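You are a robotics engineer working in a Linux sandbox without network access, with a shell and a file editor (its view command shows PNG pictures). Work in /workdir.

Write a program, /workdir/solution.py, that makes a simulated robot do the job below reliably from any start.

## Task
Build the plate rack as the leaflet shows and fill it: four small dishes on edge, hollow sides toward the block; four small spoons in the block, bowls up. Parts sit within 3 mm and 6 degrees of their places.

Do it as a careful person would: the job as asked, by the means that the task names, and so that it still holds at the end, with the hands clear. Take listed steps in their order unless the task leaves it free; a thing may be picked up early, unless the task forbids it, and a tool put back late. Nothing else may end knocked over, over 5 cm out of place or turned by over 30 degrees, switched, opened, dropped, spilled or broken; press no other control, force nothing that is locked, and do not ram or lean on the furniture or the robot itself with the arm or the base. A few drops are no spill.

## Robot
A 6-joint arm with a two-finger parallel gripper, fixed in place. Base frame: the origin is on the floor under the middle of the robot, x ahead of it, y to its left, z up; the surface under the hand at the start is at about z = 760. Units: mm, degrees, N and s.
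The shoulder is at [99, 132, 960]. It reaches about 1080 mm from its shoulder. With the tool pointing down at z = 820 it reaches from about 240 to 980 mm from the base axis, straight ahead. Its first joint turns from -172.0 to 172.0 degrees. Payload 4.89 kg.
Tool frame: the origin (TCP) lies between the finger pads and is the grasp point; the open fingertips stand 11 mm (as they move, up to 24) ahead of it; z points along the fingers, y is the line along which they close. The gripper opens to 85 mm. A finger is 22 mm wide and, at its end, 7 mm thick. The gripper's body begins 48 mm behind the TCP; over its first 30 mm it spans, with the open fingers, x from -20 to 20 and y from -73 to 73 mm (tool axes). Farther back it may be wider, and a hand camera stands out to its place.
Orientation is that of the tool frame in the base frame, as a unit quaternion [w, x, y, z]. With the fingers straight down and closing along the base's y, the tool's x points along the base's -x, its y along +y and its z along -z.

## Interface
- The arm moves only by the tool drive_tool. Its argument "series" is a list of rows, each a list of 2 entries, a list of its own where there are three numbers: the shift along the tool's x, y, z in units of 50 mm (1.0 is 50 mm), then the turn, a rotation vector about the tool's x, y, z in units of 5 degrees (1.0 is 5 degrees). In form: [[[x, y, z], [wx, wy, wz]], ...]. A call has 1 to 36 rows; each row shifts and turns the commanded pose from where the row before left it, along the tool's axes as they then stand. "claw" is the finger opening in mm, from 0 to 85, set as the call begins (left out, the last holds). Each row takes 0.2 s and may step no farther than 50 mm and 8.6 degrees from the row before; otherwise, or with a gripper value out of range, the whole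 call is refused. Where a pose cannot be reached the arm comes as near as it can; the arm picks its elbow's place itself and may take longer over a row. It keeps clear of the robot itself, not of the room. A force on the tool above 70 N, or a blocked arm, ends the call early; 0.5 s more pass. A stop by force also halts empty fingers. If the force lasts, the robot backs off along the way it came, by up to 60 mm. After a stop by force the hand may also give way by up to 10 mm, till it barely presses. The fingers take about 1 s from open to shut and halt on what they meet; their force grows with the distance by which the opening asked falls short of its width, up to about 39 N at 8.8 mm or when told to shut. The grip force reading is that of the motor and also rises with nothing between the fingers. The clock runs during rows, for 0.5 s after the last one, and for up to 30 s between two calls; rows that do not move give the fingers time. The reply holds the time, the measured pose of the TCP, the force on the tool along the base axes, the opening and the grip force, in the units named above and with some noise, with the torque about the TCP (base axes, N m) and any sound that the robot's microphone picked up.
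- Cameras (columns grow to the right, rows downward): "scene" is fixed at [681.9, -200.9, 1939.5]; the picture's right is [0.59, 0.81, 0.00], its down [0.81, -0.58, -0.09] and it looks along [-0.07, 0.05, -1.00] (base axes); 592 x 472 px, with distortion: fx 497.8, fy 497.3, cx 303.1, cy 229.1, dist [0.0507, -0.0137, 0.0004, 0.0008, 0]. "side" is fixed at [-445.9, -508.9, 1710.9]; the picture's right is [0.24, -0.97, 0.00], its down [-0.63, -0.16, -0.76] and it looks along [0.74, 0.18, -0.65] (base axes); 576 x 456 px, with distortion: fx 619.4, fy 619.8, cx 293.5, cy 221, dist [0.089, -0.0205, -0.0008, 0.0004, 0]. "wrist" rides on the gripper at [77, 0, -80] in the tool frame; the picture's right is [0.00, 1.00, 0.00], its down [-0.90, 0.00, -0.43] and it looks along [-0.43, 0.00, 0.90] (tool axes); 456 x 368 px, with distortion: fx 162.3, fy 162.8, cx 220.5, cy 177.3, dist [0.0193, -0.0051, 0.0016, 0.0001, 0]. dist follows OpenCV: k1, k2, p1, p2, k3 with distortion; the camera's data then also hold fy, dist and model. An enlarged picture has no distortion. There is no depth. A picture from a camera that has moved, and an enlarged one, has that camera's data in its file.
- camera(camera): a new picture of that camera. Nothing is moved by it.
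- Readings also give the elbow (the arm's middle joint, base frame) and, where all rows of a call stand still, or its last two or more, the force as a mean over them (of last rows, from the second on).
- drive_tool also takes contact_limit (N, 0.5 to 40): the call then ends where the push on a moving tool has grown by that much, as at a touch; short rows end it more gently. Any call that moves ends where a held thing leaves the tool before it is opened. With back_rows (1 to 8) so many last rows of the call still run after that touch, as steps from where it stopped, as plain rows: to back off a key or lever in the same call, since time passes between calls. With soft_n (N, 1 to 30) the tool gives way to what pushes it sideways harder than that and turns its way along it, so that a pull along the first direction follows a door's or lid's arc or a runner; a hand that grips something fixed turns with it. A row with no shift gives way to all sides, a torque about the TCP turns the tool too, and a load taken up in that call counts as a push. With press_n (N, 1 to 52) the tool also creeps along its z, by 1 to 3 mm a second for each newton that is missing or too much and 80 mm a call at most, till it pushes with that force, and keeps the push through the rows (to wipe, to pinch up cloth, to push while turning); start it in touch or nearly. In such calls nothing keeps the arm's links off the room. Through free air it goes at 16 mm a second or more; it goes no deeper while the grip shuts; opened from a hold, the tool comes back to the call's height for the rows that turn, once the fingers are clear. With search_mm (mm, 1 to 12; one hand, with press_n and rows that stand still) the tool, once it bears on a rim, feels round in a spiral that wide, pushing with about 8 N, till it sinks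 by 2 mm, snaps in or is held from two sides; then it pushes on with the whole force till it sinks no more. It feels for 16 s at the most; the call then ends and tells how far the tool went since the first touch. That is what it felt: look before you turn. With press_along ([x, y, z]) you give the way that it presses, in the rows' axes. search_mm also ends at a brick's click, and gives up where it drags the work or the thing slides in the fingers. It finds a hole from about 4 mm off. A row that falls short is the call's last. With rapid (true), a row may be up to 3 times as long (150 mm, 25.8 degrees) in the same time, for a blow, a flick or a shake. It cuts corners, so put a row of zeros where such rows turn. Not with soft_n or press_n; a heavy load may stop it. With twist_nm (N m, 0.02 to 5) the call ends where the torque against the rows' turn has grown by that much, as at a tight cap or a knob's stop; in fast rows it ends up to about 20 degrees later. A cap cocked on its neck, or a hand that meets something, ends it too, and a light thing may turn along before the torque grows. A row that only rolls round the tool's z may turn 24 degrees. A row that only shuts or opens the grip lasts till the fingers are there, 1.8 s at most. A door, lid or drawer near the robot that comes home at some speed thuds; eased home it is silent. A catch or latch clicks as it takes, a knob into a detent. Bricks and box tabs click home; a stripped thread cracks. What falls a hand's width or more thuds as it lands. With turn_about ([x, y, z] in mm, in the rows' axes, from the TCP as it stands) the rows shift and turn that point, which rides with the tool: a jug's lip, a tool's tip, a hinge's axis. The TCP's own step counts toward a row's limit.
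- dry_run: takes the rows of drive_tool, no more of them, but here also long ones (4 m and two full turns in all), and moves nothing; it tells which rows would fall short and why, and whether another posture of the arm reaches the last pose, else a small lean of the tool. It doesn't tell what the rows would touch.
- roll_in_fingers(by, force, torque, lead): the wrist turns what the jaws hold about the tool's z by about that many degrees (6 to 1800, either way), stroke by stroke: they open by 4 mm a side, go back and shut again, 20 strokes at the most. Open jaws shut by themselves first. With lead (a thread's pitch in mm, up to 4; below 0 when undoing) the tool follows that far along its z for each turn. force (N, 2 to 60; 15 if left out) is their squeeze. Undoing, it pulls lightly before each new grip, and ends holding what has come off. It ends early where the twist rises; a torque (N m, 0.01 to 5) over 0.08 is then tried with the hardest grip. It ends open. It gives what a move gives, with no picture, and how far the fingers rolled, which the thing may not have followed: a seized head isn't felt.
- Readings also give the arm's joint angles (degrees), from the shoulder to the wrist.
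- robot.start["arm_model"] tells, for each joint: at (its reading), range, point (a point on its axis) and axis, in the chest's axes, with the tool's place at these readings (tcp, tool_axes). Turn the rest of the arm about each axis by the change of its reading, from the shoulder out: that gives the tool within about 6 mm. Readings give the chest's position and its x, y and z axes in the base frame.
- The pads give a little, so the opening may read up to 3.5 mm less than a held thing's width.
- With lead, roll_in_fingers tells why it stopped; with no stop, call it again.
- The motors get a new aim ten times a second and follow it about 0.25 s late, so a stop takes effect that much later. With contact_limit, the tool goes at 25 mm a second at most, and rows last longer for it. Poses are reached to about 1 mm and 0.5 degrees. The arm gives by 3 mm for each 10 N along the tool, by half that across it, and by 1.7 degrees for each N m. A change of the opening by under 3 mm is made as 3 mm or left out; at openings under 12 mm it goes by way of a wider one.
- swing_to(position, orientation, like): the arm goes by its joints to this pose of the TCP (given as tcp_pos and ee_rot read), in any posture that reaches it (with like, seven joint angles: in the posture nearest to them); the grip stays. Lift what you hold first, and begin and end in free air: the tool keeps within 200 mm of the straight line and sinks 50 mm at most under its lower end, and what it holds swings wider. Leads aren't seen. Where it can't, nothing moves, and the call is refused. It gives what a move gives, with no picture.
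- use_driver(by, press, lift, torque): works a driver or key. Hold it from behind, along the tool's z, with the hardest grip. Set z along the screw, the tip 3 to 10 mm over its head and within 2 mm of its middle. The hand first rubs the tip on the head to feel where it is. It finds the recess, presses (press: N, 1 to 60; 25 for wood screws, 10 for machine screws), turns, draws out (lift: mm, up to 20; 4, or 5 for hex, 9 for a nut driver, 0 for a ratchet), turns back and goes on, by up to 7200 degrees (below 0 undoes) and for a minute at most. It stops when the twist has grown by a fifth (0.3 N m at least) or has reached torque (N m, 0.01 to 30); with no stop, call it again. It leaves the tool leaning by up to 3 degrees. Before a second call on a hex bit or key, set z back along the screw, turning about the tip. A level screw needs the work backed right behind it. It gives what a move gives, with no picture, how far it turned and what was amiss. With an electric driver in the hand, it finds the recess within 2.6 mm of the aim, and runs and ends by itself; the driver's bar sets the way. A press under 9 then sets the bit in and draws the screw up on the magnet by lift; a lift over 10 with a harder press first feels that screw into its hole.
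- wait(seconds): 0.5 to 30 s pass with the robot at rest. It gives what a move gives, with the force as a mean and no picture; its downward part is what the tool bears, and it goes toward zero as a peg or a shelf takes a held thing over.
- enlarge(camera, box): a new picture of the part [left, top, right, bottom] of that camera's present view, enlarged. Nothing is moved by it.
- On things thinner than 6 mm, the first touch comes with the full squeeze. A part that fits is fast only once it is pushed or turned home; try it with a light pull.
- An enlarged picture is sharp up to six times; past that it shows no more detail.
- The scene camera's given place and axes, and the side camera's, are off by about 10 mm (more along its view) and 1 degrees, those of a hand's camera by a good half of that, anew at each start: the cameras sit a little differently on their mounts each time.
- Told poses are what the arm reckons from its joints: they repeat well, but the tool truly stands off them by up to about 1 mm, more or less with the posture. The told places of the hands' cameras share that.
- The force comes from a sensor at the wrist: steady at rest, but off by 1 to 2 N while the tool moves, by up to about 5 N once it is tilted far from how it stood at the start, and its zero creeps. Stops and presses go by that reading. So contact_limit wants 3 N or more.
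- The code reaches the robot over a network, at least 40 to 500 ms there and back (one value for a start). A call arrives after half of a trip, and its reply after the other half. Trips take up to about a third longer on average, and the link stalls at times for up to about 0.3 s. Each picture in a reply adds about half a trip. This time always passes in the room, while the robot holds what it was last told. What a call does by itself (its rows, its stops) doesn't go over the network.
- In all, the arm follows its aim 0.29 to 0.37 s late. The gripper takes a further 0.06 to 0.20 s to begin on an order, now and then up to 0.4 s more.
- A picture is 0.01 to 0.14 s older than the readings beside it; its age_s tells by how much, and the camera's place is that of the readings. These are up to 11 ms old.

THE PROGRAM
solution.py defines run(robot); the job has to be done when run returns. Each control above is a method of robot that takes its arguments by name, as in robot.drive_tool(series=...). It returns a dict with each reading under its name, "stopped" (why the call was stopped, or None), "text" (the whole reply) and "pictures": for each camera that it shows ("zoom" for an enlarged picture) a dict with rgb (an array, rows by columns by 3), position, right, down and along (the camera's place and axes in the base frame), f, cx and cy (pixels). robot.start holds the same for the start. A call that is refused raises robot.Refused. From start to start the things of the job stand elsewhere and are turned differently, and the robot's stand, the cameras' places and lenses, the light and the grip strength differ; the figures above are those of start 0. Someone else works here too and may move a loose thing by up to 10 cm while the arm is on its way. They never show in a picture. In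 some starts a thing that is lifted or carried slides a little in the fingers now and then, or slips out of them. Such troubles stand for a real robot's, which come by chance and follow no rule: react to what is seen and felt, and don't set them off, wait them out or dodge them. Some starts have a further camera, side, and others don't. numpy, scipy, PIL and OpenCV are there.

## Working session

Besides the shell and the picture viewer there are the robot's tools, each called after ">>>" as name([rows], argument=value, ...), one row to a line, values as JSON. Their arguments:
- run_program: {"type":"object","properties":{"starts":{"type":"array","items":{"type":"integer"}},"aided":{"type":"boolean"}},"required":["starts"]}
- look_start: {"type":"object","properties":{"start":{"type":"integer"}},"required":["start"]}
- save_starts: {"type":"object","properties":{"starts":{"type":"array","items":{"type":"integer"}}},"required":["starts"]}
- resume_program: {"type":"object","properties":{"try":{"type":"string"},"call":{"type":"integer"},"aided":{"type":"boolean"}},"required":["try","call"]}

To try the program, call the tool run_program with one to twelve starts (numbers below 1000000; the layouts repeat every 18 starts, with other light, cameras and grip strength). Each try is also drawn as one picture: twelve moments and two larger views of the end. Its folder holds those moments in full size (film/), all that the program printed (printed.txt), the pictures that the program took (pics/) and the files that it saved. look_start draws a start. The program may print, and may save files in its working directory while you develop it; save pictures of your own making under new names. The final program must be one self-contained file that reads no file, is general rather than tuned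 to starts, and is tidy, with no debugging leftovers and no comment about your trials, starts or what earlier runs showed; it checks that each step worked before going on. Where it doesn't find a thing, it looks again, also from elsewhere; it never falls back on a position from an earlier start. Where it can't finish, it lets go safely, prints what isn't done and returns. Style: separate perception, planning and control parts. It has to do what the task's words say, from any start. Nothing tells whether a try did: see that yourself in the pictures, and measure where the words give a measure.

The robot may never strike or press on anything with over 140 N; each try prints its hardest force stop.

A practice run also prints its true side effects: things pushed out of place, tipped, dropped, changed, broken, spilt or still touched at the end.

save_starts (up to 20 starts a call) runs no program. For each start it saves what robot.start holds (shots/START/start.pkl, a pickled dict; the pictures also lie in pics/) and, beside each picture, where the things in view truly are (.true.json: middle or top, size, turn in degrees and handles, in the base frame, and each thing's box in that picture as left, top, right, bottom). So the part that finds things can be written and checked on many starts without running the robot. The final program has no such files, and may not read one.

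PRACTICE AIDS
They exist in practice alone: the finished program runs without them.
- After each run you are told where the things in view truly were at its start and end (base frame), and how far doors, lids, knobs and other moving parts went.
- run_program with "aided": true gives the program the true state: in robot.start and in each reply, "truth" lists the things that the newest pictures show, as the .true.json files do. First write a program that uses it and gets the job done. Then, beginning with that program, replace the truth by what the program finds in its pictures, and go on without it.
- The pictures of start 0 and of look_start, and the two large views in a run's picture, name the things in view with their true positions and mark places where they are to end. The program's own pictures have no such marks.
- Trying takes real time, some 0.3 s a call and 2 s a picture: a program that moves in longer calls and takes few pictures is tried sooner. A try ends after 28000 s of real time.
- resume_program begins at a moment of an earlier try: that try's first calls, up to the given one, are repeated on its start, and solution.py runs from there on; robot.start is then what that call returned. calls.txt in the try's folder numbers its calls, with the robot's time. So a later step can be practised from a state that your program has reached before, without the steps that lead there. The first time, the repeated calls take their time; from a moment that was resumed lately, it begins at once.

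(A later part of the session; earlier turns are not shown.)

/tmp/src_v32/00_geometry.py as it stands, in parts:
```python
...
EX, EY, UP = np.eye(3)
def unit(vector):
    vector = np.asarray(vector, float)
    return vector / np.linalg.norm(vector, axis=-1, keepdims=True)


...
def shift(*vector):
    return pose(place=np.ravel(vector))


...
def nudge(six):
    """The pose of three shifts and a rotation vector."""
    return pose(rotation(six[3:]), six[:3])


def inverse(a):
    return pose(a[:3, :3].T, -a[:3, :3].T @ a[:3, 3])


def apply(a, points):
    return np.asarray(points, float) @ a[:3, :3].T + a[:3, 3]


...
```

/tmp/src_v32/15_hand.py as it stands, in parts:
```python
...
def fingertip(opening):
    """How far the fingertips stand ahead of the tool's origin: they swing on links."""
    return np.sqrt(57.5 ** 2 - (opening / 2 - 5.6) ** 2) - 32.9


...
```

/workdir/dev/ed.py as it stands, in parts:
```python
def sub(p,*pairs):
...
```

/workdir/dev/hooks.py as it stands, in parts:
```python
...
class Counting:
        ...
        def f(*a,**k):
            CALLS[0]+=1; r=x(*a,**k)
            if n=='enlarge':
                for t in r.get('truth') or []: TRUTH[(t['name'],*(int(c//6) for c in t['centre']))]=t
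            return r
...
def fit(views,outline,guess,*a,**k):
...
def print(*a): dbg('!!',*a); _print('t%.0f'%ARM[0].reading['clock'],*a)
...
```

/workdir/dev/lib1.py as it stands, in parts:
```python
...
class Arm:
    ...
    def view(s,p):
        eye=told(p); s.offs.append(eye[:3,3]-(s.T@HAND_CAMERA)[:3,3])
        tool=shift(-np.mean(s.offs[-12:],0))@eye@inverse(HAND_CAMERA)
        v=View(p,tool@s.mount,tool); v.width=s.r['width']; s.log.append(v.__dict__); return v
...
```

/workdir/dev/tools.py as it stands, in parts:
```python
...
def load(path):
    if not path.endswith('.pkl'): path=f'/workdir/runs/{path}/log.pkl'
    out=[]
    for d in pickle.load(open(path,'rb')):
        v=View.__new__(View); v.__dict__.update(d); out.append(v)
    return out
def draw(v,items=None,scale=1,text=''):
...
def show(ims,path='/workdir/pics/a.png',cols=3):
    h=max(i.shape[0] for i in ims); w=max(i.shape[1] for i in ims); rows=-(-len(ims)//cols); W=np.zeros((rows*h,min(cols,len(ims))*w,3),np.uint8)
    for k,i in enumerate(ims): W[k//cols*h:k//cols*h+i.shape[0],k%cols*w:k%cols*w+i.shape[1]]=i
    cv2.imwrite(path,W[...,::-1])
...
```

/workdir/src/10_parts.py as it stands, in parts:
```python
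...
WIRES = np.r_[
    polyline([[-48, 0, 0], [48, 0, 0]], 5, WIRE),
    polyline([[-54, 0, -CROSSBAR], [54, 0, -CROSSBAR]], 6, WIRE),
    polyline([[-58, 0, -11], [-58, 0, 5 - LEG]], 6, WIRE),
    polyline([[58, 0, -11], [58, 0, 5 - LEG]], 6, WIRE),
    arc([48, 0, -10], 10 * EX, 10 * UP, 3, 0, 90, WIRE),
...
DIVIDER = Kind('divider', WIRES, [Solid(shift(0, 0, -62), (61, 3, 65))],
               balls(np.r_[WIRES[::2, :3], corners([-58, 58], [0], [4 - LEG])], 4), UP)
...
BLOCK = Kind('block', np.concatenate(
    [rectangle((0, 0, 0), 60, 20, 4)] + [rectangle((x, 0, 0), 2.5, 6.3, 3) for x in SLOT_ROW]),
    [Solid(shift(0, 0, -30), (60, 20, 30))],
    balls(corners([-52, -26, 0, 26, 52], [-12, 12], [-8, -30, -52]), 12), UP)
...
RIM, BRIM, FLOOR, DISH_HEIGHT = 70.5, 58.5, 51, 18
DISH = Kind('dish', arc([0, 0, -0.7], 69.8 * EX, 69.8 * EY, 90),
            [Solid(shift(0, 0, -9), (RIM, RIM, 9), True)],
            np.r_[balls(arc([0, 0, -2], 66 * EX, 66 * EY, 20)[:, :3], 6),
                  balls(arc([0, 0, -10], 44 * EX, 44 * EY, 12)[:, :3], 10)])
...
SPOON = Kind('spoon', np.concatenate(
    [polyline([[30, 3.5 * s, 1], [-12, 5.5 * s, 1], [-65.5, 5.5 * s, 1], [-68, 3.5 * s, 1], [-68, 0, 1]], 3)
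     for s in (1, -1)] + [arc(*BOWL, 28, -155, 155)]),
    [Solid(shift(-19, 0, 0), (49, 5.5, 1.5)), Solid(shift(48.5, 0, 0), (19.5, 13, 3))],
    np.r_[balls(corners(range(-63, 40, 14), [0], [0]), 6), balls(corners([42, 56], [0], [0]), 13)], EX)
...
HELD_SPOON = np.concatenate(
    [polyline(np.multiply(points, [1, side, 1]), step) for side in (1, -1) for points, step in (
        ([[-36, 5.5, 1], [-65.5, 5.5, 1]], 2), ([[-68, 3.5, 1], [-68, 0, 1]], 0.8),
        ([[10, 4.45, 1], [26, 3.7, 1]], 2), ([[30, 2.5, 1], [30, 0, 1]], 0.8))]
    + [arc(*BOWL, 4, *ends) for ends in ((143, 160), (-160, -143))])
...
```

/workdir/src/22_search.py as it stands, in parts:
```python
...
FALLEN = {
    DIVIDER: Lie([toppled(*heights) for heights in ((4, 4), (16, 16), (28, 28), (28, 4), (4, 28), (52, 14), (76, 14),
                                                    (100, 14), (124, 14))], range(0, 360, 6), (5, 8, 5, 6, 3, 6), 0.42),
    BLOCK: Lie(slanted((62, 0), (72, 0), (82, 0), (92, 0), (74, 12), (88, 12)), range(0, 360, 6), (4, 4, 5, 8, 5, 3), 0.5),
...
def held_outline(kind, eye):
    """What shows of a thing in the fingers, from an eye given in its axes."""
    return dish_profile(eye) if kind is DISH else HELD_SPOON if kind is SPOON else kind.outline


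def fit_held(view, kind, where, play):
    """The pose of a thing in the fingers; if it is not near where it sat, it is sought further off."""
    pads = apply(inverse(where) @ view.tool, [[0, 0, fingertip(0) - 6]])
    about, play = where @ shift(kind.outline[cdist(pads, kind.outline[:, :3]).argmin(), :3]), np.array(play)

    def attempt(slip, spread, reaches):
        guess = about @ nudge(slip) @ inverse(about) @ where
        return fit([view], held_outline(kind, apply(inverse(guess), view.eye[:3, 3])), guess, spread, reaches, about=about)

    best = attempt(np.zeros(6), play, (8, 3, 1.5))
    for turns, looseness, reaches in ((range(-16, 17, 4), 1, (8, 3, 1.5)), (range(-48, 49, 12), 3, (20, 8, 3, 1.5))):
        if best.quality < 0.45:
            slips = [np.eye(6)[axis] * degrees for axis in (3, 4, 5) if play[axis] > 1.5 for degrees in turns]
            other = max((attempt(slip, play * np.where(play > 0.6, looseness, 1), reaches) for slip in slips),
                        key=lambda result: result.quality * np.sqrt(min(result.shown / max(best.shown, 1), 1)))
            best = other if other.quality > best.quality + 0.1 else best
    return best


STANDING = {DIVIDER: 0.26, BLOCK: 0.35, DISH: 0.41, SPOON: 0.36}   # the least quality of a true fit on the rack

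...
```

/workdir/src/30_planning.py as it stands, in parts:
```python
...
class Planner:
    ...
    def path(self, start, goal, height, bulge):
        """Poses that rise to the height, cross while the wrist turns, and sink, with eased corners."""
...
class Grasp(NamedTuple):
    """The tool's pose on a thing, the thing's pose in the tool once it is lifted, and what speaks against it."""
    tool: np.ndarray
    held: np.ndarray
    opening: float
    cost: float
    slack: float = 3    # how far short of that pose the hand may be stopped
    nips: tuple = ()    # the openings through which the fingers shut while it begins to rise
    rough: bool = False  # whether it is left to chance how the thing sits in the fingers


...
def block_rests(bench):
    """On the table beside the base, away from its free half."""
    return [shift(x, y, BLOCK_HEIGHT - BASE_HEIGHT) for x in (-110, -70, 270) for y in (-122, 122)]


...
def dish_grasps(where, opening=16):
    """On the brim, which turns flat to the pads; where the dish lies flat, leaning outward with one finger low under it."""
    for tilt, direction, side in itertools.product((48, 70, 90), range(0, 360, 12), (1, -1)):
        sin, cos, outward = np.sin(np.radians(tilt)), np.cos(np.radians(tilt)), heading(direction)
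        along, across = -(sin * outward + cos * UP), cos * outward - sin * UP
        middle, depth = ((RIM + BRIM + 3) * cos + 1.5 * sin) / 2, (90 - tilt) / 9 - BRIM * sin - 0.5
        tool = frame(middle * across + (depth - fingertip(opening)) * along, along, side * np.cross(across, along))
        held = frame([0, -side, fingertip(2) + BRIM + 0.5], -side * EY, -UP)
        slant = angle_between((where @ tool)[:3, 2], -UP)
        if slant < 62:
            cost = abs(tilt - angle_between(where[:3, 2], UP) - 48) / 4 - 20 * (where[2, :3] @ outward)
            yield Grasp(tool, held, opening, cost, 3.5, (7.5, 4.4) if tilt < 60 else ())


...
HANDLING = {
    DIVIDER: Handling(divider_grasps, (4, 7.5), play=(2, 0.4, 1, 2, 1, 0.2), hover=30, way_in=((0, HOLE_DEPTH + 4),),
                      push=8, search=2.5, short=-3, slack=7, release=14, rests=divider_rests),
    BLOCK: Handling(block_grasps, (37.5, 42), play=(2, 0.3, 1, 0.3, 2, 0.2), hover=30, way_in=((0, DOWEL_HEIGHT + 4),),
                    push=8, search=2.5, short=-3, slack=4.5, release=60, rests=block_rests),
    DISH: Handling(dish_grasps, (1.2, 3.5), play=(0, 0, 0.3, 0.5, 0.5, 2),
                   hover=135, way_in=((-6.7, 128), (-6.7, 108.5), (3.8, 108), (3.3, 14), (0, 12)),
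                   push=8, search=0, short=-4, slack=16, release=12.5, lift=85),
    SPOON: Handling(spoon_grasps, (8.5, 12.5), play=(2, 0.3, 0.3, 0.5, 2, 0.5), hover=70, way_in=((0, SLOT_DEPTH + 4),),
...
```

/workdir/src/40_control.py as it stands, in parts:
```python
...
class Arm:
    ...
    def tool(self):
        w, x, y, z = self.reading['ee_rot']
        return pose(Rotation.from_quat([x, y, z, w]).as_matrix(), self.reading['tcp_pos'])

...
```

>>> run_program(starts=[32,34,46,41], aided=true)

```text
start 32: the program ran to its end; ended at 1573 s after 936 calls; force stops 0; side effects: none; picture: runs/038_start32/film.png
truly, at the start (base frame, mm): plate rack base middle [571.0, -263.0, 776.0], turned -138.0 degrees; wire divider middle [429.0, -420.0, 833.0], turned -135.0 degrees; wire divider middle [406.0, -442.0, 833.0], turned -135.0 degrees; wire divider middle [384.0, -465.0, 833.0], turned -135.0 degrees; wire divider middle [361.0, -487.0, 833.0], turned -135.0 degrees; wire divider middle [338.0, -510.0, 833.0], turned -135.0 degrees; small steel dish middle [825.0, 89.0, 777.0], turned 49.0 degrees; small steel dish middle [717.0, -37.0, 777.0], turned 49.0 degrees; small steel dish middle [1008.0, 22.0, 777.0], turned -136.0 degrees; small steel dish middle [843.0, -145.0, 777.0], turned 49.0 degrees; spoon block middle [332.0, -323.0, 798.0], turned -40.0 degrees; small steel spoon middle [283.0, -499.0, 778.0], turned -135.0 degrees; small steel spoon middle [260.0, -522.0, 778.0], turned -135.0 degrees; small steel spoon middle [238.0, -545.0, 778.0], turned -135.0 degrees; small steel spoon middle [215.0, -567.0, 778.0], turned -135.0 degrees; small blue board middle [315.0, -477.0, 771.0], turned -135.0 degrees
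truly, at the end (base frame, mm): plate rack base middle [571.0, -263.0, 776.0], turned -138.0 degrees; wire divider middle [429.0, -420.0, 833.0], turned -135.0 degrees; wire divider middle [406.0, -442.0, 833.0], turned -135.0 degrees; wire divider middle [384.0, -465.0, 833.0], turned -135.0 degrees; wire divider middle [361.0, -487.0, 833.0], turned -135.0 degrees; wire divider middle [338.0, -510.0, 833.0], turned -135.0 degrees; small steel dish middle [822.0, 112.0, 777.0], turned 50.0 degrees; small steel dish middle [715.0, -42.0, 777.0], turned 51.0 degrees; small steel dish middle [1008.0, 22.0, 777.0], turned -136.0 degrees; small steel dish middle [843.0, -145.0, 777.0], turned 49.0 degrees; spoon block middle [332.0, -323.0, 798.0], turned -40.0 degrees; small steel spoon middle [283.0, -499.0, 778.0], turned -135.0 degrees; small steel spoon middle [260.0, -522.0, 778.0], turned -135.0 degrees; small steel spoon middle [238.0, -545.0, 778.0], turned -135.0 degrees; small steel spoon middle [215.0, -567.0, 778.0], turned -135.0 degrees; large blue board middle [834.0, -28.0, 764.0], turned -131.0 degrees
t208 RESULT 0 0 () ok 2.1 [-0.96 -1.56 82.44]
t274 RESULT 0 0 (5,) it is not in the fingers as it should be 0.0
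t344 RESULT 0 0 (7.5, 4.4) ok 2.1 [-0.9  -1.39 84.09]
t401 RESULT 1 1 () ok 2.1 [-4.7  -0.75 82.51]
t472 RESULT 1 1 (5,) ok 2.1 [-3.55 -0.98 82.9 ]
t536 RESULT 1 1 (7.5, 4.4) ok 2.1 [-3.83 -0.75 82.71]
t609 RESULT -2 0 () ok 2.1 [-2.91 -1.21 83.16]
t676 RESULT -2 0 (5,) ok 2.1 [-0.34 -1.55 83.4 ]
t760 RESULT -2 0 (7.5, 4.4) the dish is not seen in the fingers 2.3
t816 RESULT 2 0 () ok 2.1 [-1.06 -1.13 83.22]
t887 RESULT 2 0 (5,) ok 2.1 [-3.52 -0.7  83.77]
t960 RESULT 2 0 (7.5, 4.4) ok 2.1 [-0.89 -1.32 83.49]
t1031 RESULT 0 -1.5 () ok 2.1 [-2.77 -1.07 83.69]
t1100 RESULT 0 -1.5 (5,) it is not in the fingers as it should be 0.0
t1158 RESULT 0 -1.5 (7.5, 4.4) it does not come up 8.1
t1210 RESULT 0 2 () ok 2.1 [-2.87 -0.82 83.52]
t1294 RESULT 0 2 (5,) ok 2.1 [-3.44 -1.1  83.02]
t1351 RESULT 0 2 (7.5, 4.4) it does not come up 8.3
t1414 RESULT -2 2 () ok 2.1 [-2.73 -1.21 82.91]
t1481 RESULT -2 2 (5,) ok 2.1 [-2.15 -1.05 82.91]
t1554 RESULT -2 2 (7.5, 4.4) it is not in the fingers as it should be 0.0

start 34: the program ran to its end; ended at 1515 s after 986 calls; force stops 0; side effects: none; picture: runs/038_start34/film.png
truly, at the start (base frame, mm): plate rack base middle [625.0, -332.0, 776.0], turned -134.0 degrees; wire divider middle [500.0, -490.0, 833.0], turned -135.0 degrees; wire divider middle [477.0, -513.0, 833.0], turned -135.0 degrees; wire divider middle [454.0, -536.0, 833.0], turned -135.0 degrees; wire divider middle [432.0, -558.0, 833.0], turned -135.0 degrees; wire divider middle [409.0, -581.0, 833.0], turned -135.0 degrees; small steel dish middle [928.0, 7.0, 777.0], turned 37.0 degrees; small steel dish middle [795.0, -93.0, 777.0], turned 37.0 degrees; small steel dish middle [1028.0, -126.0, 777.0], turned 37.0 degrees; small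 steel dish middle [954.0, -294.0, 775.0], turned -147.0 degrees; spoon block middle [373.0, -443.0, 798.0], turned -45.0 degrees; small steel spoon middle [354.0, -570.0, 778.0], turned -135.0 degrees; small steel spoon middle [331.0, -593.0, 778.0], turned -135.0 degrees; small steel spoon middle [308.0, -615.0, 778.0], turned -135.0 degrees; small steel spoon middle [286.0, -638.0, 778.0], turned -135.0 degrees; small blue board middle [385.0, -548.0, 771.0], turned -135.0 degrees
truly, at the end (base frame, mm): plate rack base middle [625.0, -332.0, 776.0], turned -134.0 degrees; wire divider middle [500.0, -490.0, 833.0], turned -135.0 degrees; wire divider middle [477.0, -513.0, 833.0], turned -135.0 degrees; wire divider middle [454.0, -536.0, 833.0], turned -135.0 degrees; wire divider middle [432.0, -558.0, 833.0], turned -135.0 degrees; wire divider middle [409.0, -581.0, 833.0], turned -135.0 degrees; small steel dish middle [914.0, 42.0, 777.0], turned 33.0 degrees; small steel dish middle [800.0, -94.0, 777.0], turned 36.0 degrees; small steel dish middle [1028.0, -126.0, 777.0], turned 37.0 degrees; small steel dish middle [956.0, -295.0, 775.0], turned -147.0 degrees; spoon block middle [373.0, -443.0, 798.0], turned -45.0 degrees; small steel spoon middle [354.0, -570.0, 778.0], turned -135.0 degrees; small steel spoon middle [331.0, -593.0, 778.0], turned -135.0 degrees; small steel spoon middle [308.0, -615.0, 778.0], turned -135.0 degrees; small steel spoon middle [286.0, -638.0, 778.0], turned -135.0 degrees; large blue board middle [912.0, -110.0, 764.0], turned -143.0 degrees
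t186 RESULT 0 0 () ok 1.9 [-2.39 -2.26 83.34]
t254 RESULT 0 0 (5,) ok 1.9 [-0.83 -1.54 83.01]
t322 RESULT 0 0 (7.5, 4.4) ok 1.9 [-1.66 -2.26 82.79]
t382 RESULT 1 1 () it is not in the fingers as it should be 6.5
t446 RESULT 1 1 (5,) ok 1.9 [-1.26 -2.24 83.38]
t520 RESULT 1 1 (7.5, 4.4) it is not in the fingers as it should be 6.5
t575 RESULT -2 0 () ok 1.9 [-2.77 -1.86 83.55]
t641 RESULT -2 0 (5,) ok 1.9 [-3.   -1.94 83.  ]
t706 RESULT -2 0 (7.5, 4.4) ok 1.9 [-3.08 -1.77 82.51]
t769 RESULT 2 0 () it is not in the fingers as it should be 6.8
t830 RESULT 2 0 (5,) ok 1.9 [-2.19 -2.42 83.11]
t908 RESULT 2 0 (7.5, 4.4) it is not in the fingers as it should be 7.2
t963 RESULT 0 -1.5 () ok 1.9 [-2.75 -1.61 82.95]
t1032 RESULT 0 -1.5 (5,) ok 1.9 [-2.55 -1.65 84.49]
t1096 RESULT 0 -1.5 (7.5, 4.4) ok 1.9 [-0.91 -2.08 83.  ]
t1158 RESULT 0 2 () ok 1.9 [-4.37 -1.88 82.48]
t1218 RESULT 0 2 (5,) ok 1.9 [-0.63 -2.07 83.01]
t1293 RESULT 0 2 (7.5, 4.4) ok 1.9 [-3.84 -1.54 82.96]
t1350 RESULT -2 2 () ok 1.9 [-1.38 -2.42 82.57]
t1420 RESULT -2 2 (5,) ok 1.9 [-3.54 -1.87 82.49]
t1481 RESULT -2 2 (7.5, 4.4) the dish is not seen in the fingers 1.9

start 46: the program ran to its end; ended at 1436 s after 958 calls; force stops 0; side effects: none; picture: runs/038_start46/film.png
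truly, at the start (base frame, mm): plate rack base middle [509.0, -269.0, 776.0], turned -135.0 degrees; wire divider middle [358.0, -420.0, 833.0], turned -135.0 degrees; wire divider middle [336.0, -442.0, 833.0], turned -135.0 degrees; wire divider middle [313.0, -465.0, 833.0], turned -135.0 degrees; wire divider middle [290.0, -487.0, 833.0], turned -135.0 degrees; wire divider middle [268.0, -510.0, 833.0], turned -135.0 degrees; small steel dish middle [794.0, 83.0, 777.0], turned 39.0 degrees; small steel dish middle [665.0, -22.0, 777.0], turned 39.0 degrees; small steel dish middle [924.0, -37.0, 777.0], turned -50.0 degrees; small steel dish middle [770.0, -150.0, 777.0], turned 39.0 degrees; spoon block middle [365.0, -206.0, 790.0], turned 169.0 degrees; small steel spoon middle [212.0, -499.0, 778.0], turned -135.0 degrees; small steel spoon middle [190.0, -522.0, 778.0], turned -135.0 degrees; small steel spoon middle [167.0, -545.0, 778.0], turned -135.0 degrees; small steel spoon middle [144.0, -567.0, 778.0], turned -135.0 degrees; small blue board middle [244.0, -477.0, 771.0], turned -135.0 degrees
truly, at the end (base frame, mm): plate rack base middle [509.0, -269.0, 776.0], turned -135.0 degrees; wire divider middle [358.0, -420.0, 833.0], turned -135.0 degrees; wire divider middle [336.0, -442.0, 833.0], turned -135.0 degrees; wire divider middle [313.0, -465.0, 833.0], turned -135.0 degrees; wire divider middle [290.0, -487.0, 833.0], turned -135.0 degrees; wire divider middle [268.0, -510.0, 833.0], turned -135.0 degrees; small steel dish middle [793.0, 81.0, 777.0], turned 41.0 degrees; small steel dish middle [662.0, -15.0, 777.0], turned 35.0 degrees; small steel dish middle [924.0, -37.0, 777.0], turned -50.0 degrees; small steel dish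 middle [788.0, -127.0, 777.0], turned 40.0 degrees; spoon block middle [365.0, -206.0, 790.0], turned 169.0 degrees; small steel spoon middle [212.0, -499.0, 778.0], turned -135.0 degrees; small steel spoon middle [190.0, -522.0, 778.0], turned -135.0 degrees; small steel spoon middle [167.0, -545.0, 778.0], turned -135.0 degrees; small steel spoon middle [144.0, -567.0, 778.0], turned -135.0 degrees; large blue board middle [782.0, -34.0, 764.0], turned -141.0 degrees
t192 RESULT 0 0 () ok 2.0 [-1.03 -1.96 83.29]
t235 RESULT 0 0 (5,) it is no longer where it was seen 16.0
t289 RESULT 0 0 (7.5, 4.4) ok 2.0 [-0.44 -1.98 83.24]
t342 RESULT 1 1 () ok 2.0 [ 0.25 -2.13 82.86]
t407 RESULT 1 1 (5,) ok 2.0 [-0.76 -1.92 83.13]
t471 RESULT 1 1 (7.5, 4.4) ok 2.0 [ 0.9  -1.77 82.72]
t532 RESULT -2 0 () ok 2.0 [-0.39 -2.1  82.52]
t591 RESULT -2 0 (5,) ok 2.0 [-0.53 -1.92 83.73]
t664 RESULT -2 0 (7.5, 4.4) ok 2.0 [-0.32 -1.99 83.16]
t717 RESULT 2 0 () ok 2.0 [-0.41 -1.87 83.51]
t790 RESULT 2 0 (5,) ok 2.0 [-2.7  -1.44 85.41]
t852 RESULT 2 0 (7.5, 4.4) it is not in the fingers as it should be 6.8
t914 RESULT 0 -1.5 () ok 2.0 [-0.43 -2.05 83.65]
t971 RESULT 0 -1.5 (5,) ok 2.0 [-0.64 -1.94 83.46]
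t1040 RESULT 0 -1.5 (7.5, 4.4) ok 2.0 [ 0.15 -2.03 84.  ]
t1093 RESULT 0 2 () ok 2.0 [-0.47 -2.18 82.41]
t1164 RESULT 0 2 (5,) ok 2.0 [-3.34 -1.7  82.35]
t1222 RESULT 0 2 (7.5, 4.4) ok 2.0 [-0.45 -1.93 83.11]
t1283 RESULT -2 2 () ok 2.0 [-2.61 -1.82 82.92]
t1342 RESULT -2 2 (5,) ok 2.0 [-0.71 -2.04 83.38]
t1410 RESULT -2 2 (7.5, 4.4) ok 2.0 [ 0.32 -2.04 83.16]

start 41: the program ran to its end; ended at 1552 s after 970 calls; force stops 0; side effects: none; picture: runs/038_start41/film.png
truly, at the start (base frame, mm): plate rack base middle [644.0, -330.0, 776.0], turned -137.0 degrees; wire divider middle [500.0, -490.0, 833.0], turned -135.0 degrees; wire divider middle [477.0, -513.0, 833.0], turned -135.0 degrees; wire divider middle [454.0, -536.0, 833.0], turned -135.0 degrees; wire divider middle [432.0, -558.0, 833.0], turned -135.0 degrees; wire divider middle [409.0, -581.0, 833.0], turned -135.0 degrees; small steel dish middle [929.0, 10.0, 777.0], turned 46.0 degrees; small steel dish middle [814.0, -109.0, 777.0], turned 46.0 degrees; small steel dish middle [1048.0, -105.0, 777.0], turned 46.0 degrees; small steel dish middle [985.0, -289.0, 776.0], turned -141.0 degrees; spoon block middle [381.0, -416.0, 798.0], turned 162.0 degrees; small steel spoon middle [354.0, -570.0, 778.0], turned -135.0 degrees; small steel spoon middle [331.0, -593.0, 778.0], turned -135.0 degrees; small steel spoon middle [308.0, -615.0, 778.0], turned -135.0 degrees; small steel spoon middle [286.0, -638.0, 778.0], turned -135.0 degrees; small blue board middle [385.0, -548.0, 771.0], turned -135.0 degrees
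truly, at the end (base frame, mm): plate rack base middle [644.0, -330.0, 776.0], turned -137.0 degrees; wire divider middle [500.0, -490.0, 833.0], turned -135.0 degrees; wire divider middle [477.0, -513.0, 833.0], turned -135.0 degrees; wire divider middle [454.0, -536.0, 833.0], turned -135.0 degrees; wire divider middle [432.0, -558.0, 833.0], turned -135.0 degrees; wire divider middle [409.0, -581.0, 833.0], turned -135.0 degrees; small steel dish middle [926.0, 58.0, 777.0], turned 50.0 degrees; small steel dish middle [870.0, -124.0, 777.0], turned 50.0 degrees; small steel dish middle [1049.0, -105.0, 777.0], turned 46.0 degrees; small steel dish middle [986.0, -291.0, 776.0], turned -141.0 degrees; spoon block middle [381.0, -416.0, 798.0], turned 162.0 degrees; small steel spoon middle [354.0, -570.0, 778.0], turned -135.0 degrees; small steel spoon middle [331.0, -593.0, 778.0], turned -135.0 degrees; small steel spoon middle [308.0, -615.0, 778.0], turned -135.0 degrees; small steel spoon middle [286.0, -638.0, 778.0], turned -135.0 degrees; large blue board middle [931.0, -107.0, 764.0], turned -134.0 degrees
t189 RESULT 0 0 () ok 2.1 [-0.51 -2.16 83.31]
t256 RESULT 0 0 (5,) ok 2.1 [ 0.07 -1.98 82.88]
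t327 RESULT 0 0 (7.5, 4.4) ok 2.1 [-0.76 -2.01 82.71]
t395 RESULT 1 1 () ok 2.1 [-1.55 -2.28 82.57]
t458 RESULT 1 1 (5,) ok 2.8 [-0.02 -0.14 82.82]
t533 RESULT 1 1 (7.5, 4.4) ok 2.1 [-0.99 -1.71 82.84]
t589 RESULT -2 0 () ok 2.1 [-0.85 -2.15 83.34]
t661 RESULT -2 0 (5,) ok 2.1 [-0.63 -1.92 82.79]
t724 RESULT -2 0 (7.5, 4.4) ok 2.1 [-0.61 -2.09 83.47]
t787 RESULT 2 0 () it is not in the fingers as it should be 6.4
t851 RESULT 2 0 (5,) ok 2.1 [-3.18 -2.25 83.31]
t916 RESULT 2 0 (7.5, 4.4) it is not in the fingers as it should be 7.1
t961 RESULT 0 -1.5 () it is no longer where it was seen 16.1
t1029 RESULT 0 -1.5 (5,) ok 2.1 [-1.81 -1.12 83.64]
t1100 RESULT 0 -1.5 (7.5, 4.4) ok 2.1 [-1.6  -1.99 84.05]
t1162 RESULT 0 2 () ok 2.1 [-2.79 -1.58 82.92]
t1235 RESULT 0 2 (5,) ok 2.3 [-0.61 -1.22 82.78]
t1307 RESULT 0 2 (7.5, 4.4) ok 2.1 [-1.34 -1.83 82.79]
t1372 RESULT -2 2 () ok 2.1 [-0.61 -2.08 82.47]
t1445 RESULT -2 2 (5,) ok 2.1 [-2.49 -1.53 83.24]
t1525 RESULT -2 2 (7.5, 4.4) ok 2.1 [-1.02 -1.83 83.04]
```

```bash
cd /workdir; cp -r src /tmp/src_v38; cat dev/ed.py; cat dev/t49.py; cat dev/t47.py; sed -n 1,60p dev/tools.py
```

```text
def sub(p,*pairs):
    p='/workdir/'+p; s=open(p).read()
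    for a,b in pairs:
        if isinstance(a,tuple):
            i=s.index(a[0]); j=s.index(a[1],i) if a[1] else len(s); s=s[:i]+b+s[j:]
        else:
            assert s.count(a)==1,(p,a,s.count(a)); s=s.replace(a,b)
    open(p,'w').write(s)
import sys; sys.path.insert(0,'dev')
from tools import *
def scan(v,kind):
    where=v.fits[0][1]; play=np.array(HANDLING[kind].play)
    out=[]
    for s in (-4,0,3,6,9,12,15):
        g=shift(s*v.tool[:3,2])@where
        pads=apply(inverse(g)@v.tool,[[0,0,fingertip(0)-6]]); about=g@shift(kind.outline[cdist(pads,kind.outline[:,:3]).argmin(),:3])
        r=fit([v],held_outline(kind,apply(inverse(g),v.eye[:3,3])),g,play,(8,3,1.5),about=about)
        p=apply(inverse(r.pose),about[:3,3]); out.append('%.2f(%4.1f)'%(r.quality,apply(inverse(v.tool)@r.pose,apply(inverse(g),about[:3,3]))[2]))
    return ' '.join(out)
run=sys.argv[1]; L=load(run)
for v in L:
    if v.caller=='check_load' and v.fits:
        n=len(v.fits[0][0]); kind=DIVIDER if n==len(WIRES) else BLOCK if n==len(BLOCK.outline) else SPOON if n==len(HELD_SPOON) else DISH
        print(v.index,kind.name[:3],'%.2f'%v.fits[0][2],scan(v,kind))
exec(open('dev/t29.py').read().split("if __name__=='__main__':\n  print")[0])
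for s in [4,6,8,10,3,11,0,12,1,2][int(sys.argv[1])::2]:
    K,b,o=bench_of(s); D=sorted([t for t in b.loose if t.kind is DIVIDER],key=lambda t:t.pose[:3,3]@U)
    blk=[t for t in b.loose if t.kind is BLOCK][0]; print(s,'block',(inverse(b.base)@blk.pose)[:2,3].round(),end=' '); p0=blk.pose
    for n,(p,t) in enumerate(zip(STEPS[0],D)):
        b.vacated.append(Thing(DIVIDER,t.pose)); t.pose=b.base@frame([185,0,3],EX,EY); t.pose=b.base@frame([60,0,3],-EX,EY)@shift(0,0,20)
        if n in (0,1,3):
            blk.pose=p0; P=GraspPlanner(K,b,t).plans(p); print('|',P and '%.0f'%P[0].merit,end=' ')
            if not P or P[0].merit<-12:
                A=GraspPlanner(K,b,blk).asides(); blk.pose=b.base@A[0].goal; P=GraspPlanner(K,b,t).plans(p); print('aside %.0f'%A[0].merit,A[0].goal[:2,3],P and '%.0f'%P[0].merit,end=' ')
        b.built.append(p); b.loose.remove(t)
    print(flush=True)
import pickle,glob,json,sys,os,time
for f in sorted(glob.glob('/workdir/src/[0-9]*.py')): exec(compile(open(f).read(),f,'exec'))
np.set_printoptions(precision=2,suppress=True,linewidth=200)
U=unit([-1,-1,0]); V=unit([1,-1,0])
def load(path):
    if not path.endswith('.pkl'): path=f'/workdir/runs/{path}/log.pkl'
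    out=[]
    for d in pickle.load(open(path,'rb')):
        v=View.__new__(View); v.__dict__.update(d); out.append(v)
    return out
def draw(v,items=None,scale=1,text=''):
    im=cv2.resize(v.rgb,None,fx=scale,fy=scale,interpolation=cv2.INTER_CUBIC)
    if items is None: items=[f[:2] for f in v.fits[-6:]]; text+=' '+' '.join('%.2f'%f[2] for f in v.fits[-6:])
    for rows,T in items:
        P=apply(T,rows[:,:3]); side=unit(np.cross(rows[:,3:6]@T[:3,:3].T,P-v.eye[:3,3]))
        for sg in (1,-1):
            Q=P+sg*side*rows[:,6:7]
            for q,h in zip(v.project(Q),v.shows(Q)):
                if np.abs(q).max()<5000: cv2.circle(im,tuple(np.int32(np.round(((q+.5)*scale-.5)*16))),14,(0,255,0) if h else (255,0,0),-1,cv2.LINE_AA,4)
    cv2.putText(im,text,(3,14),0,.45,(255,255,0),1,cv2.LINE_AA)
    return im
def show(ims,path='/workdir/pics/a.png',cols=3):
    h=max(i.shape[0] for i in ims); w=max(i.shape[1] for i in ims); rows=-(-len(ims)//cols); W=np.zeros((rows*h,min(cols,len(ims))*w,3),np.uint8)
    for k,i in enumerate(ims): W[k//cols*h:k//cols*h+i.shape[0],k%cols*w:k%cols*w+i.shape[1]]=i
    cv2.imwrite(path,W[...,::-1])
KINDS={k.name:k for k in (BASE,LEAFLET,DIVIDER,BLOCK,DISH,SPOON)}
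def unpack(x): k=KINDS[x[0]]; return Thing(k,x[1],None if x[2] is None else (LAID_OUT if x[2] else FALLEN)[k],x[3])
def state(run,n):
    c=pickle.load(open(f'/workdir/runs/{run}/checkpoints.pkl','rb'))[n]; e=Bench()
    e.table,e.base,e.leaflet,e.row,e.failed_grasps=c['table'],c['base'],c['leaflet'],c['row'],c['failed']
    c.setdefault('vacated',[]); e.built=[PLACES[i] for i in c['built']]; e.loose=[unpack(x) for x in c['loose']]; e.phantoms=[unpack(x) for x in c['phantoms']]; e.vacated=[unpack(x) for x in c['vacated']]
    k=Kinematics.__new__(Kinematics); k.__dict__.update(c['kin']); k.stand=[Solid(*s) for s in k.stand]
    return e,k,c
if __name__=='__main__':
    L=load(sys.argv[1]); sc=float(sys.argv[2]); idx=[int(i) for i in sys.argv[3:]] or range(len(L))
    show([draw(L[i],None,sc,'%d t%.0f'%(i,L[i].clock)) for i in idx],cols=max(1,int(4.2/sc)))
```

```bash
cd /workdir; python3 - <<'E'
import sys; sys.path.insert(0,'dev')
from ed import sub
sub('src/22_search.py',
(('def fit_held(','STANDING = '),'''def downhill(tool):
    """The way in which a held thing slides between the pads."""
    return unit(tool[2, 1] * tool[:3, 1] - UP + 1e-6 * tool[:3, 2])


def fit_held(view, kind, where, play):
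    """The pose of a thing in the fingers: near where it sat, or slid down; if neither fits, turned as well."""
    pads = apply(inverse(where) @ view.tool, [[0, 0, fingertip(0) - 6]])
    about, play = where @ shift(kind.outline[cdist(pads, kind.outline[:, :3]).argmin(), :3]), np.array(play)

    def attempt(slip, spread=play, reaches=(8, 3, 1.5)):
        guess = about @ nudge(slip) @ inverse(about) @ where
        return fit([view], held_outline(kind, apply(inverse(guess), view.eye[:3, 3])), guess, spread, reaches, about=about)

    def improved(best, others):
        other = max(others, key=lambda result: result.quality * np.sqrt(min(result.shown / max(best.shown, 1), 1)))
        return other if other.quality > best.quality + 0.1 else best

    down = np.r_[downhill(view.tool) @ about[:3, :3], 0, 0, 0]
    best = improved(attempt(0 * down), [attempt(length * down) for length in (4, 8, 12)])
    for turns, looseness, reaches in ((range(-16, 17, 4), 1, (8, 3, 1.5)), (range(-48, 49, 12), 3, (20, 8, 3, 1.5))):
        if best.quality < 0.45:
            slips = [np.eye(6)[axis] * degrees for axis in (3, 4, 5) if play[axis] > 1.5 for degrees in turns]
            best = improved(best, [attempt(slip, play * np.where(play > 0.6, looseness, 1), reaches) for slip in slips])
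    return best


'''),
("DISH: 0.41, SPOON: 0.36}","DISH: 0.41, SPOON: 0.33}"),
("""(52, 14), (76, 14),
                                                    (100, 14), (124, 14))]""","""(52, 14), (76, 14),
                                                    (100, 14), (124, 14), (139, 18))]"""))
sub('src/30_planning.py',
("    nips: tuple = ()    # the openings through which the fingers shut while it begins to rise\n",""),
("cost, 3.5, (7.5, 4.4) if tilt < 60 else ())","cost, 3.5)"),
("(90 - tilt) / 9 - BRIM * sin - 0.5","(90 - tilt) / 11 - BRIM * sin - 0.5"),
("release=12.5, lift=85","release=12.5, lift=110"),
("(-6.7, 108.5), (3.8, 108)","(-6.7, 106.5), (3.8, 106)"),
("for y in (-122, 122)]","for y in (-144, 144)]"),
("short=-3, slack=7, release=14","short=-3, slack=9, release=14"))
E
cat > dev/t51.py <<'E'
import sys; sys.path.insert(0,'dev')
from tools import *
for run in sys.argv[1:]:
  for v in load(run):
    if v.caller=='check_load' and v.fits:
        n=len(v.fits[0][0]); kind=DIVIDER if n==len(WIRES) else BLOCK if n==len(BLOCK.outline) else SPOON if n==len(HELD_SPOON) else DISH
        where=v.fits[0][1]; out=[]
        for s in (0,4,8,12):
            g=shift(-s*downhill(v.tool))@where
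            r=fit_held(v,kind,g,HANDLING[kind].play); p=apply(inverse(where)@v.tool,[0,0,18])
            out.append('%.2f(%4.1f)'%(r.quality,(apply(r.pose,p)-apply(where,p))@downhill(v.tool)))
        print(run[-2:],v.index,kind.name[:3],'%.2f'%v.fits[0][2],*out)
E
(python3 dev/t51.py 034_start44 034_start45 034_start46 034_start47 > /tmp/a.txt &  python3 dev/t51.py 034_start48 034_start49 034_start50 034_start51 > /tmp/b.txt; wait); cat /tmp/a.txt /tmp/b.txt > /tmp/c.txt; wc -l /tmp/c.txt; python3 - <<'E'
import re,collections,numpy as np
R=collections.defaultdict(list)
for l in open('/tmp/c.txt'):
    k=l.split()[2]; e=[float(x) for x in re.findall(r'\(\s*(-?[\d.]+)\)',l)]; R[k].append(e)
    if abs(e[0])>1.5: print(l.strip())
for k,e in R.items():
    e=np.array(e); print(k,len(e),'share within 1.5:',(np.abs(e)<1.5).mean(0).round(2),'within 3',(np.abs(e)<3).mean(0).round(2))
E
```

```text
228 /tmp/c.txt
div 80 share within 1.5: [1.   0.   0.   0.19] within 3 [1.   0.   0.   0.19]
blo 16 share within 1.5: [1. 1. 1. 1.] within 3 [1. 1. 1. 1.]
dis 66 share within 1.5: [1.   0.   0.09 0.44] within 3 [1.   0.   0.09 0.44]
spo 66 share within 1.5: [1.   0.73 0.98 1.  ] within 3 [1.   0.73 0.98 1.  ]
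```

```bash
cd /workdir; grep div /tmp/c.txt | awk 'NR%5==0' ; grep dis /tmp/c.txt | awk 'NR%6==0'; grep spo /tmp/c.txt | awk 'NR%6==0'; python3 - <<'E'
import sys; sys.path.insert(0,'dev')
from tools import *
L=load('034_start44'); idx=[v.index for v in L if v.caller=='check_load'][:2]
show([draw(L[i],None,2,str(i)) for i in idx],cols=2)
E
```

```text
44 54 div 0.72 0.72( 0.1) 0.70(-4.0) 0.66(-8.1) 0.72( 0.1)
44 80 div 0.61 0.61( 0.0) 0.61(-4.0) 0.63(-8.1) 0.61(-12.2)
45 80 div 0.69 0.69(-0.0) 0.68(-3.9) 0.66(-7.7) 0.69(-0.0)
45 106 div 0.75 0.76( 0.0) 0.73(-3.9) 0.70(-7.9) 0.67(-11.8)
46 54 div 0.71 0.72(-0.0) 0.70(-4.1) 0.66(-8.1) 0.65(-12.2)
46 80 div 0.58 0.57( 0.0) 0.56(-4.0) 0.56(-8.1) 0.55(-12.2)
47 58 div 0.59 0.59(-0.0) 0.59(-3.6) 0.55(-7.4) 0.52(-11.3)
47 84 div 0.57 0.60( 0.0) 0.59(-3.6) 0.59(-7.4) 0.56(-11.2)
48 54 div 0.67 0.68( 0.0) 0.67(-3.8) 0.64(-8.1) 0.61(-12.2)
48 84 div 0.73 0.72(-0.0) 0.73(-4.2) 0.70(-8.4) 0.65(-12.5)
49 54 div 0.65 0.63( 0.0) 0.63(-3.8) 0.60(-7.8) 0.55(-11.8)
49 80 div 0.58 0.58(-0.1) 0.59(-3.9) 0.57(-7.9) 0.56(-11.9)
50 54 div 0.61 0.60( 0.1) 0.60(-3.8) 0.54(-7.9) 0.60( 0.1)
50 80 div 0.58 0.60( 0.0) 0.60(-4.0) 0.58(-7.9) 0.53(-12.0)
51 54 div 0.67 0.67( 0.0) 0.67(-3.8) 0.58(-7.6) 0.67( 0.0)
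51 80 div 0.62 0.63(-0.0) 0.67(-3.8) 0.66(-7.6) 0.60(-11.5)
44 116 dis 0.49 0.50( 0.0) 0.50(-4.0) 0.46(-8.0) 0.42(-12.0)
45 134 dis 0.47 0.52( 0.0) 0.59( 8.0) 0.48(-8.0) 0.46(-11.9)
46 178 dis 0.74 0.74( 0.0) 0.76(-4.0) 0.67(-8.0) 0.76(-4.0)
46 404 dis 0.65 0.65( 0.0) 0.66(-4.0) 0.66(-8.0) 0.63(-12.0)
47 121 dis 0.63 0.63(-0.0) 0.64(-4.0) 0.66(-8.0) 0.59(-11.9)
48 136 dis 0.46 0.46(-0.0) 0.49(-4.0) 0.49(-8.0) 0.50(-12.0)
49 100 dis 0.60 0.61( 0.0) 0.59(-4.0) 0.55(-8.0) 0.61( 0.0)
49 126 dis 0.65 0.65( 0.0) 0.65(-4.0) 0.62(-8.0) 0.65(-4.0)
50 108 dis 0.44 0.44( 0.0) 0.49(-4.0) 0.45(-8.0) 0.54(-8.1)
51 100 dis 0.65 0.65(-0.0) 0.64(-4.0) 0.60(-8.0) 0.65(-0.0)
51 124 dis 0.62 0.63(-0.0) 0.63(-4.0) 0.60(-8.0) 0.57(-12.1)
44 150 spo 0.79 0.80( 0.2) 0.80(-0.1) 0.78(-0.4) 0.80( 0.2)
45 168 spo 0.74 0.74( 0.1) 0.73(-0.0) 0.75( 0.2) 0.74( 0.1)
46 410 spo 0.88 0.88( 0.0) 0.83(-3.8) 0.88( 0.0) 0.88( 0.0)
46 437 spo 0.89 0.89(-0.0) 0.89(-0.0) 0.89(-0.0) 0.89(-0.0)
47 154 spo 0.82 0.79(-0.1) 0.73(-3.9) 0.79(-0.1) 0.79(-0.1)
48 167 spo 0.84 0.85( 0.0) 0.85( 0.0) 0.85( 0.0) 0.85( 0.0)
48 188 spo 0.77 0.76( 0.0) 0.76(-0.2) 0.75(-0.4) 0.76( 0.0)
49 166 spo 0.67 0.67( 0.3) 0.66(-1.2) 0.68( 0.8) 0.67( 0.3)
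50 142 spo 0.66 0.67( 0.1) 0.67(-0.0) 0.67( 0.1) 0.67( 0.1)
51 132 spo 0.74 0.74( 0.0) 0.74(-0.1) 0.74( 0.0) 0.74( 0.0)
51 159 spo 0.75 0.75(-0.0) 0.74(-0.2) 0.74(-1.2) 0.75(-0.0)
```

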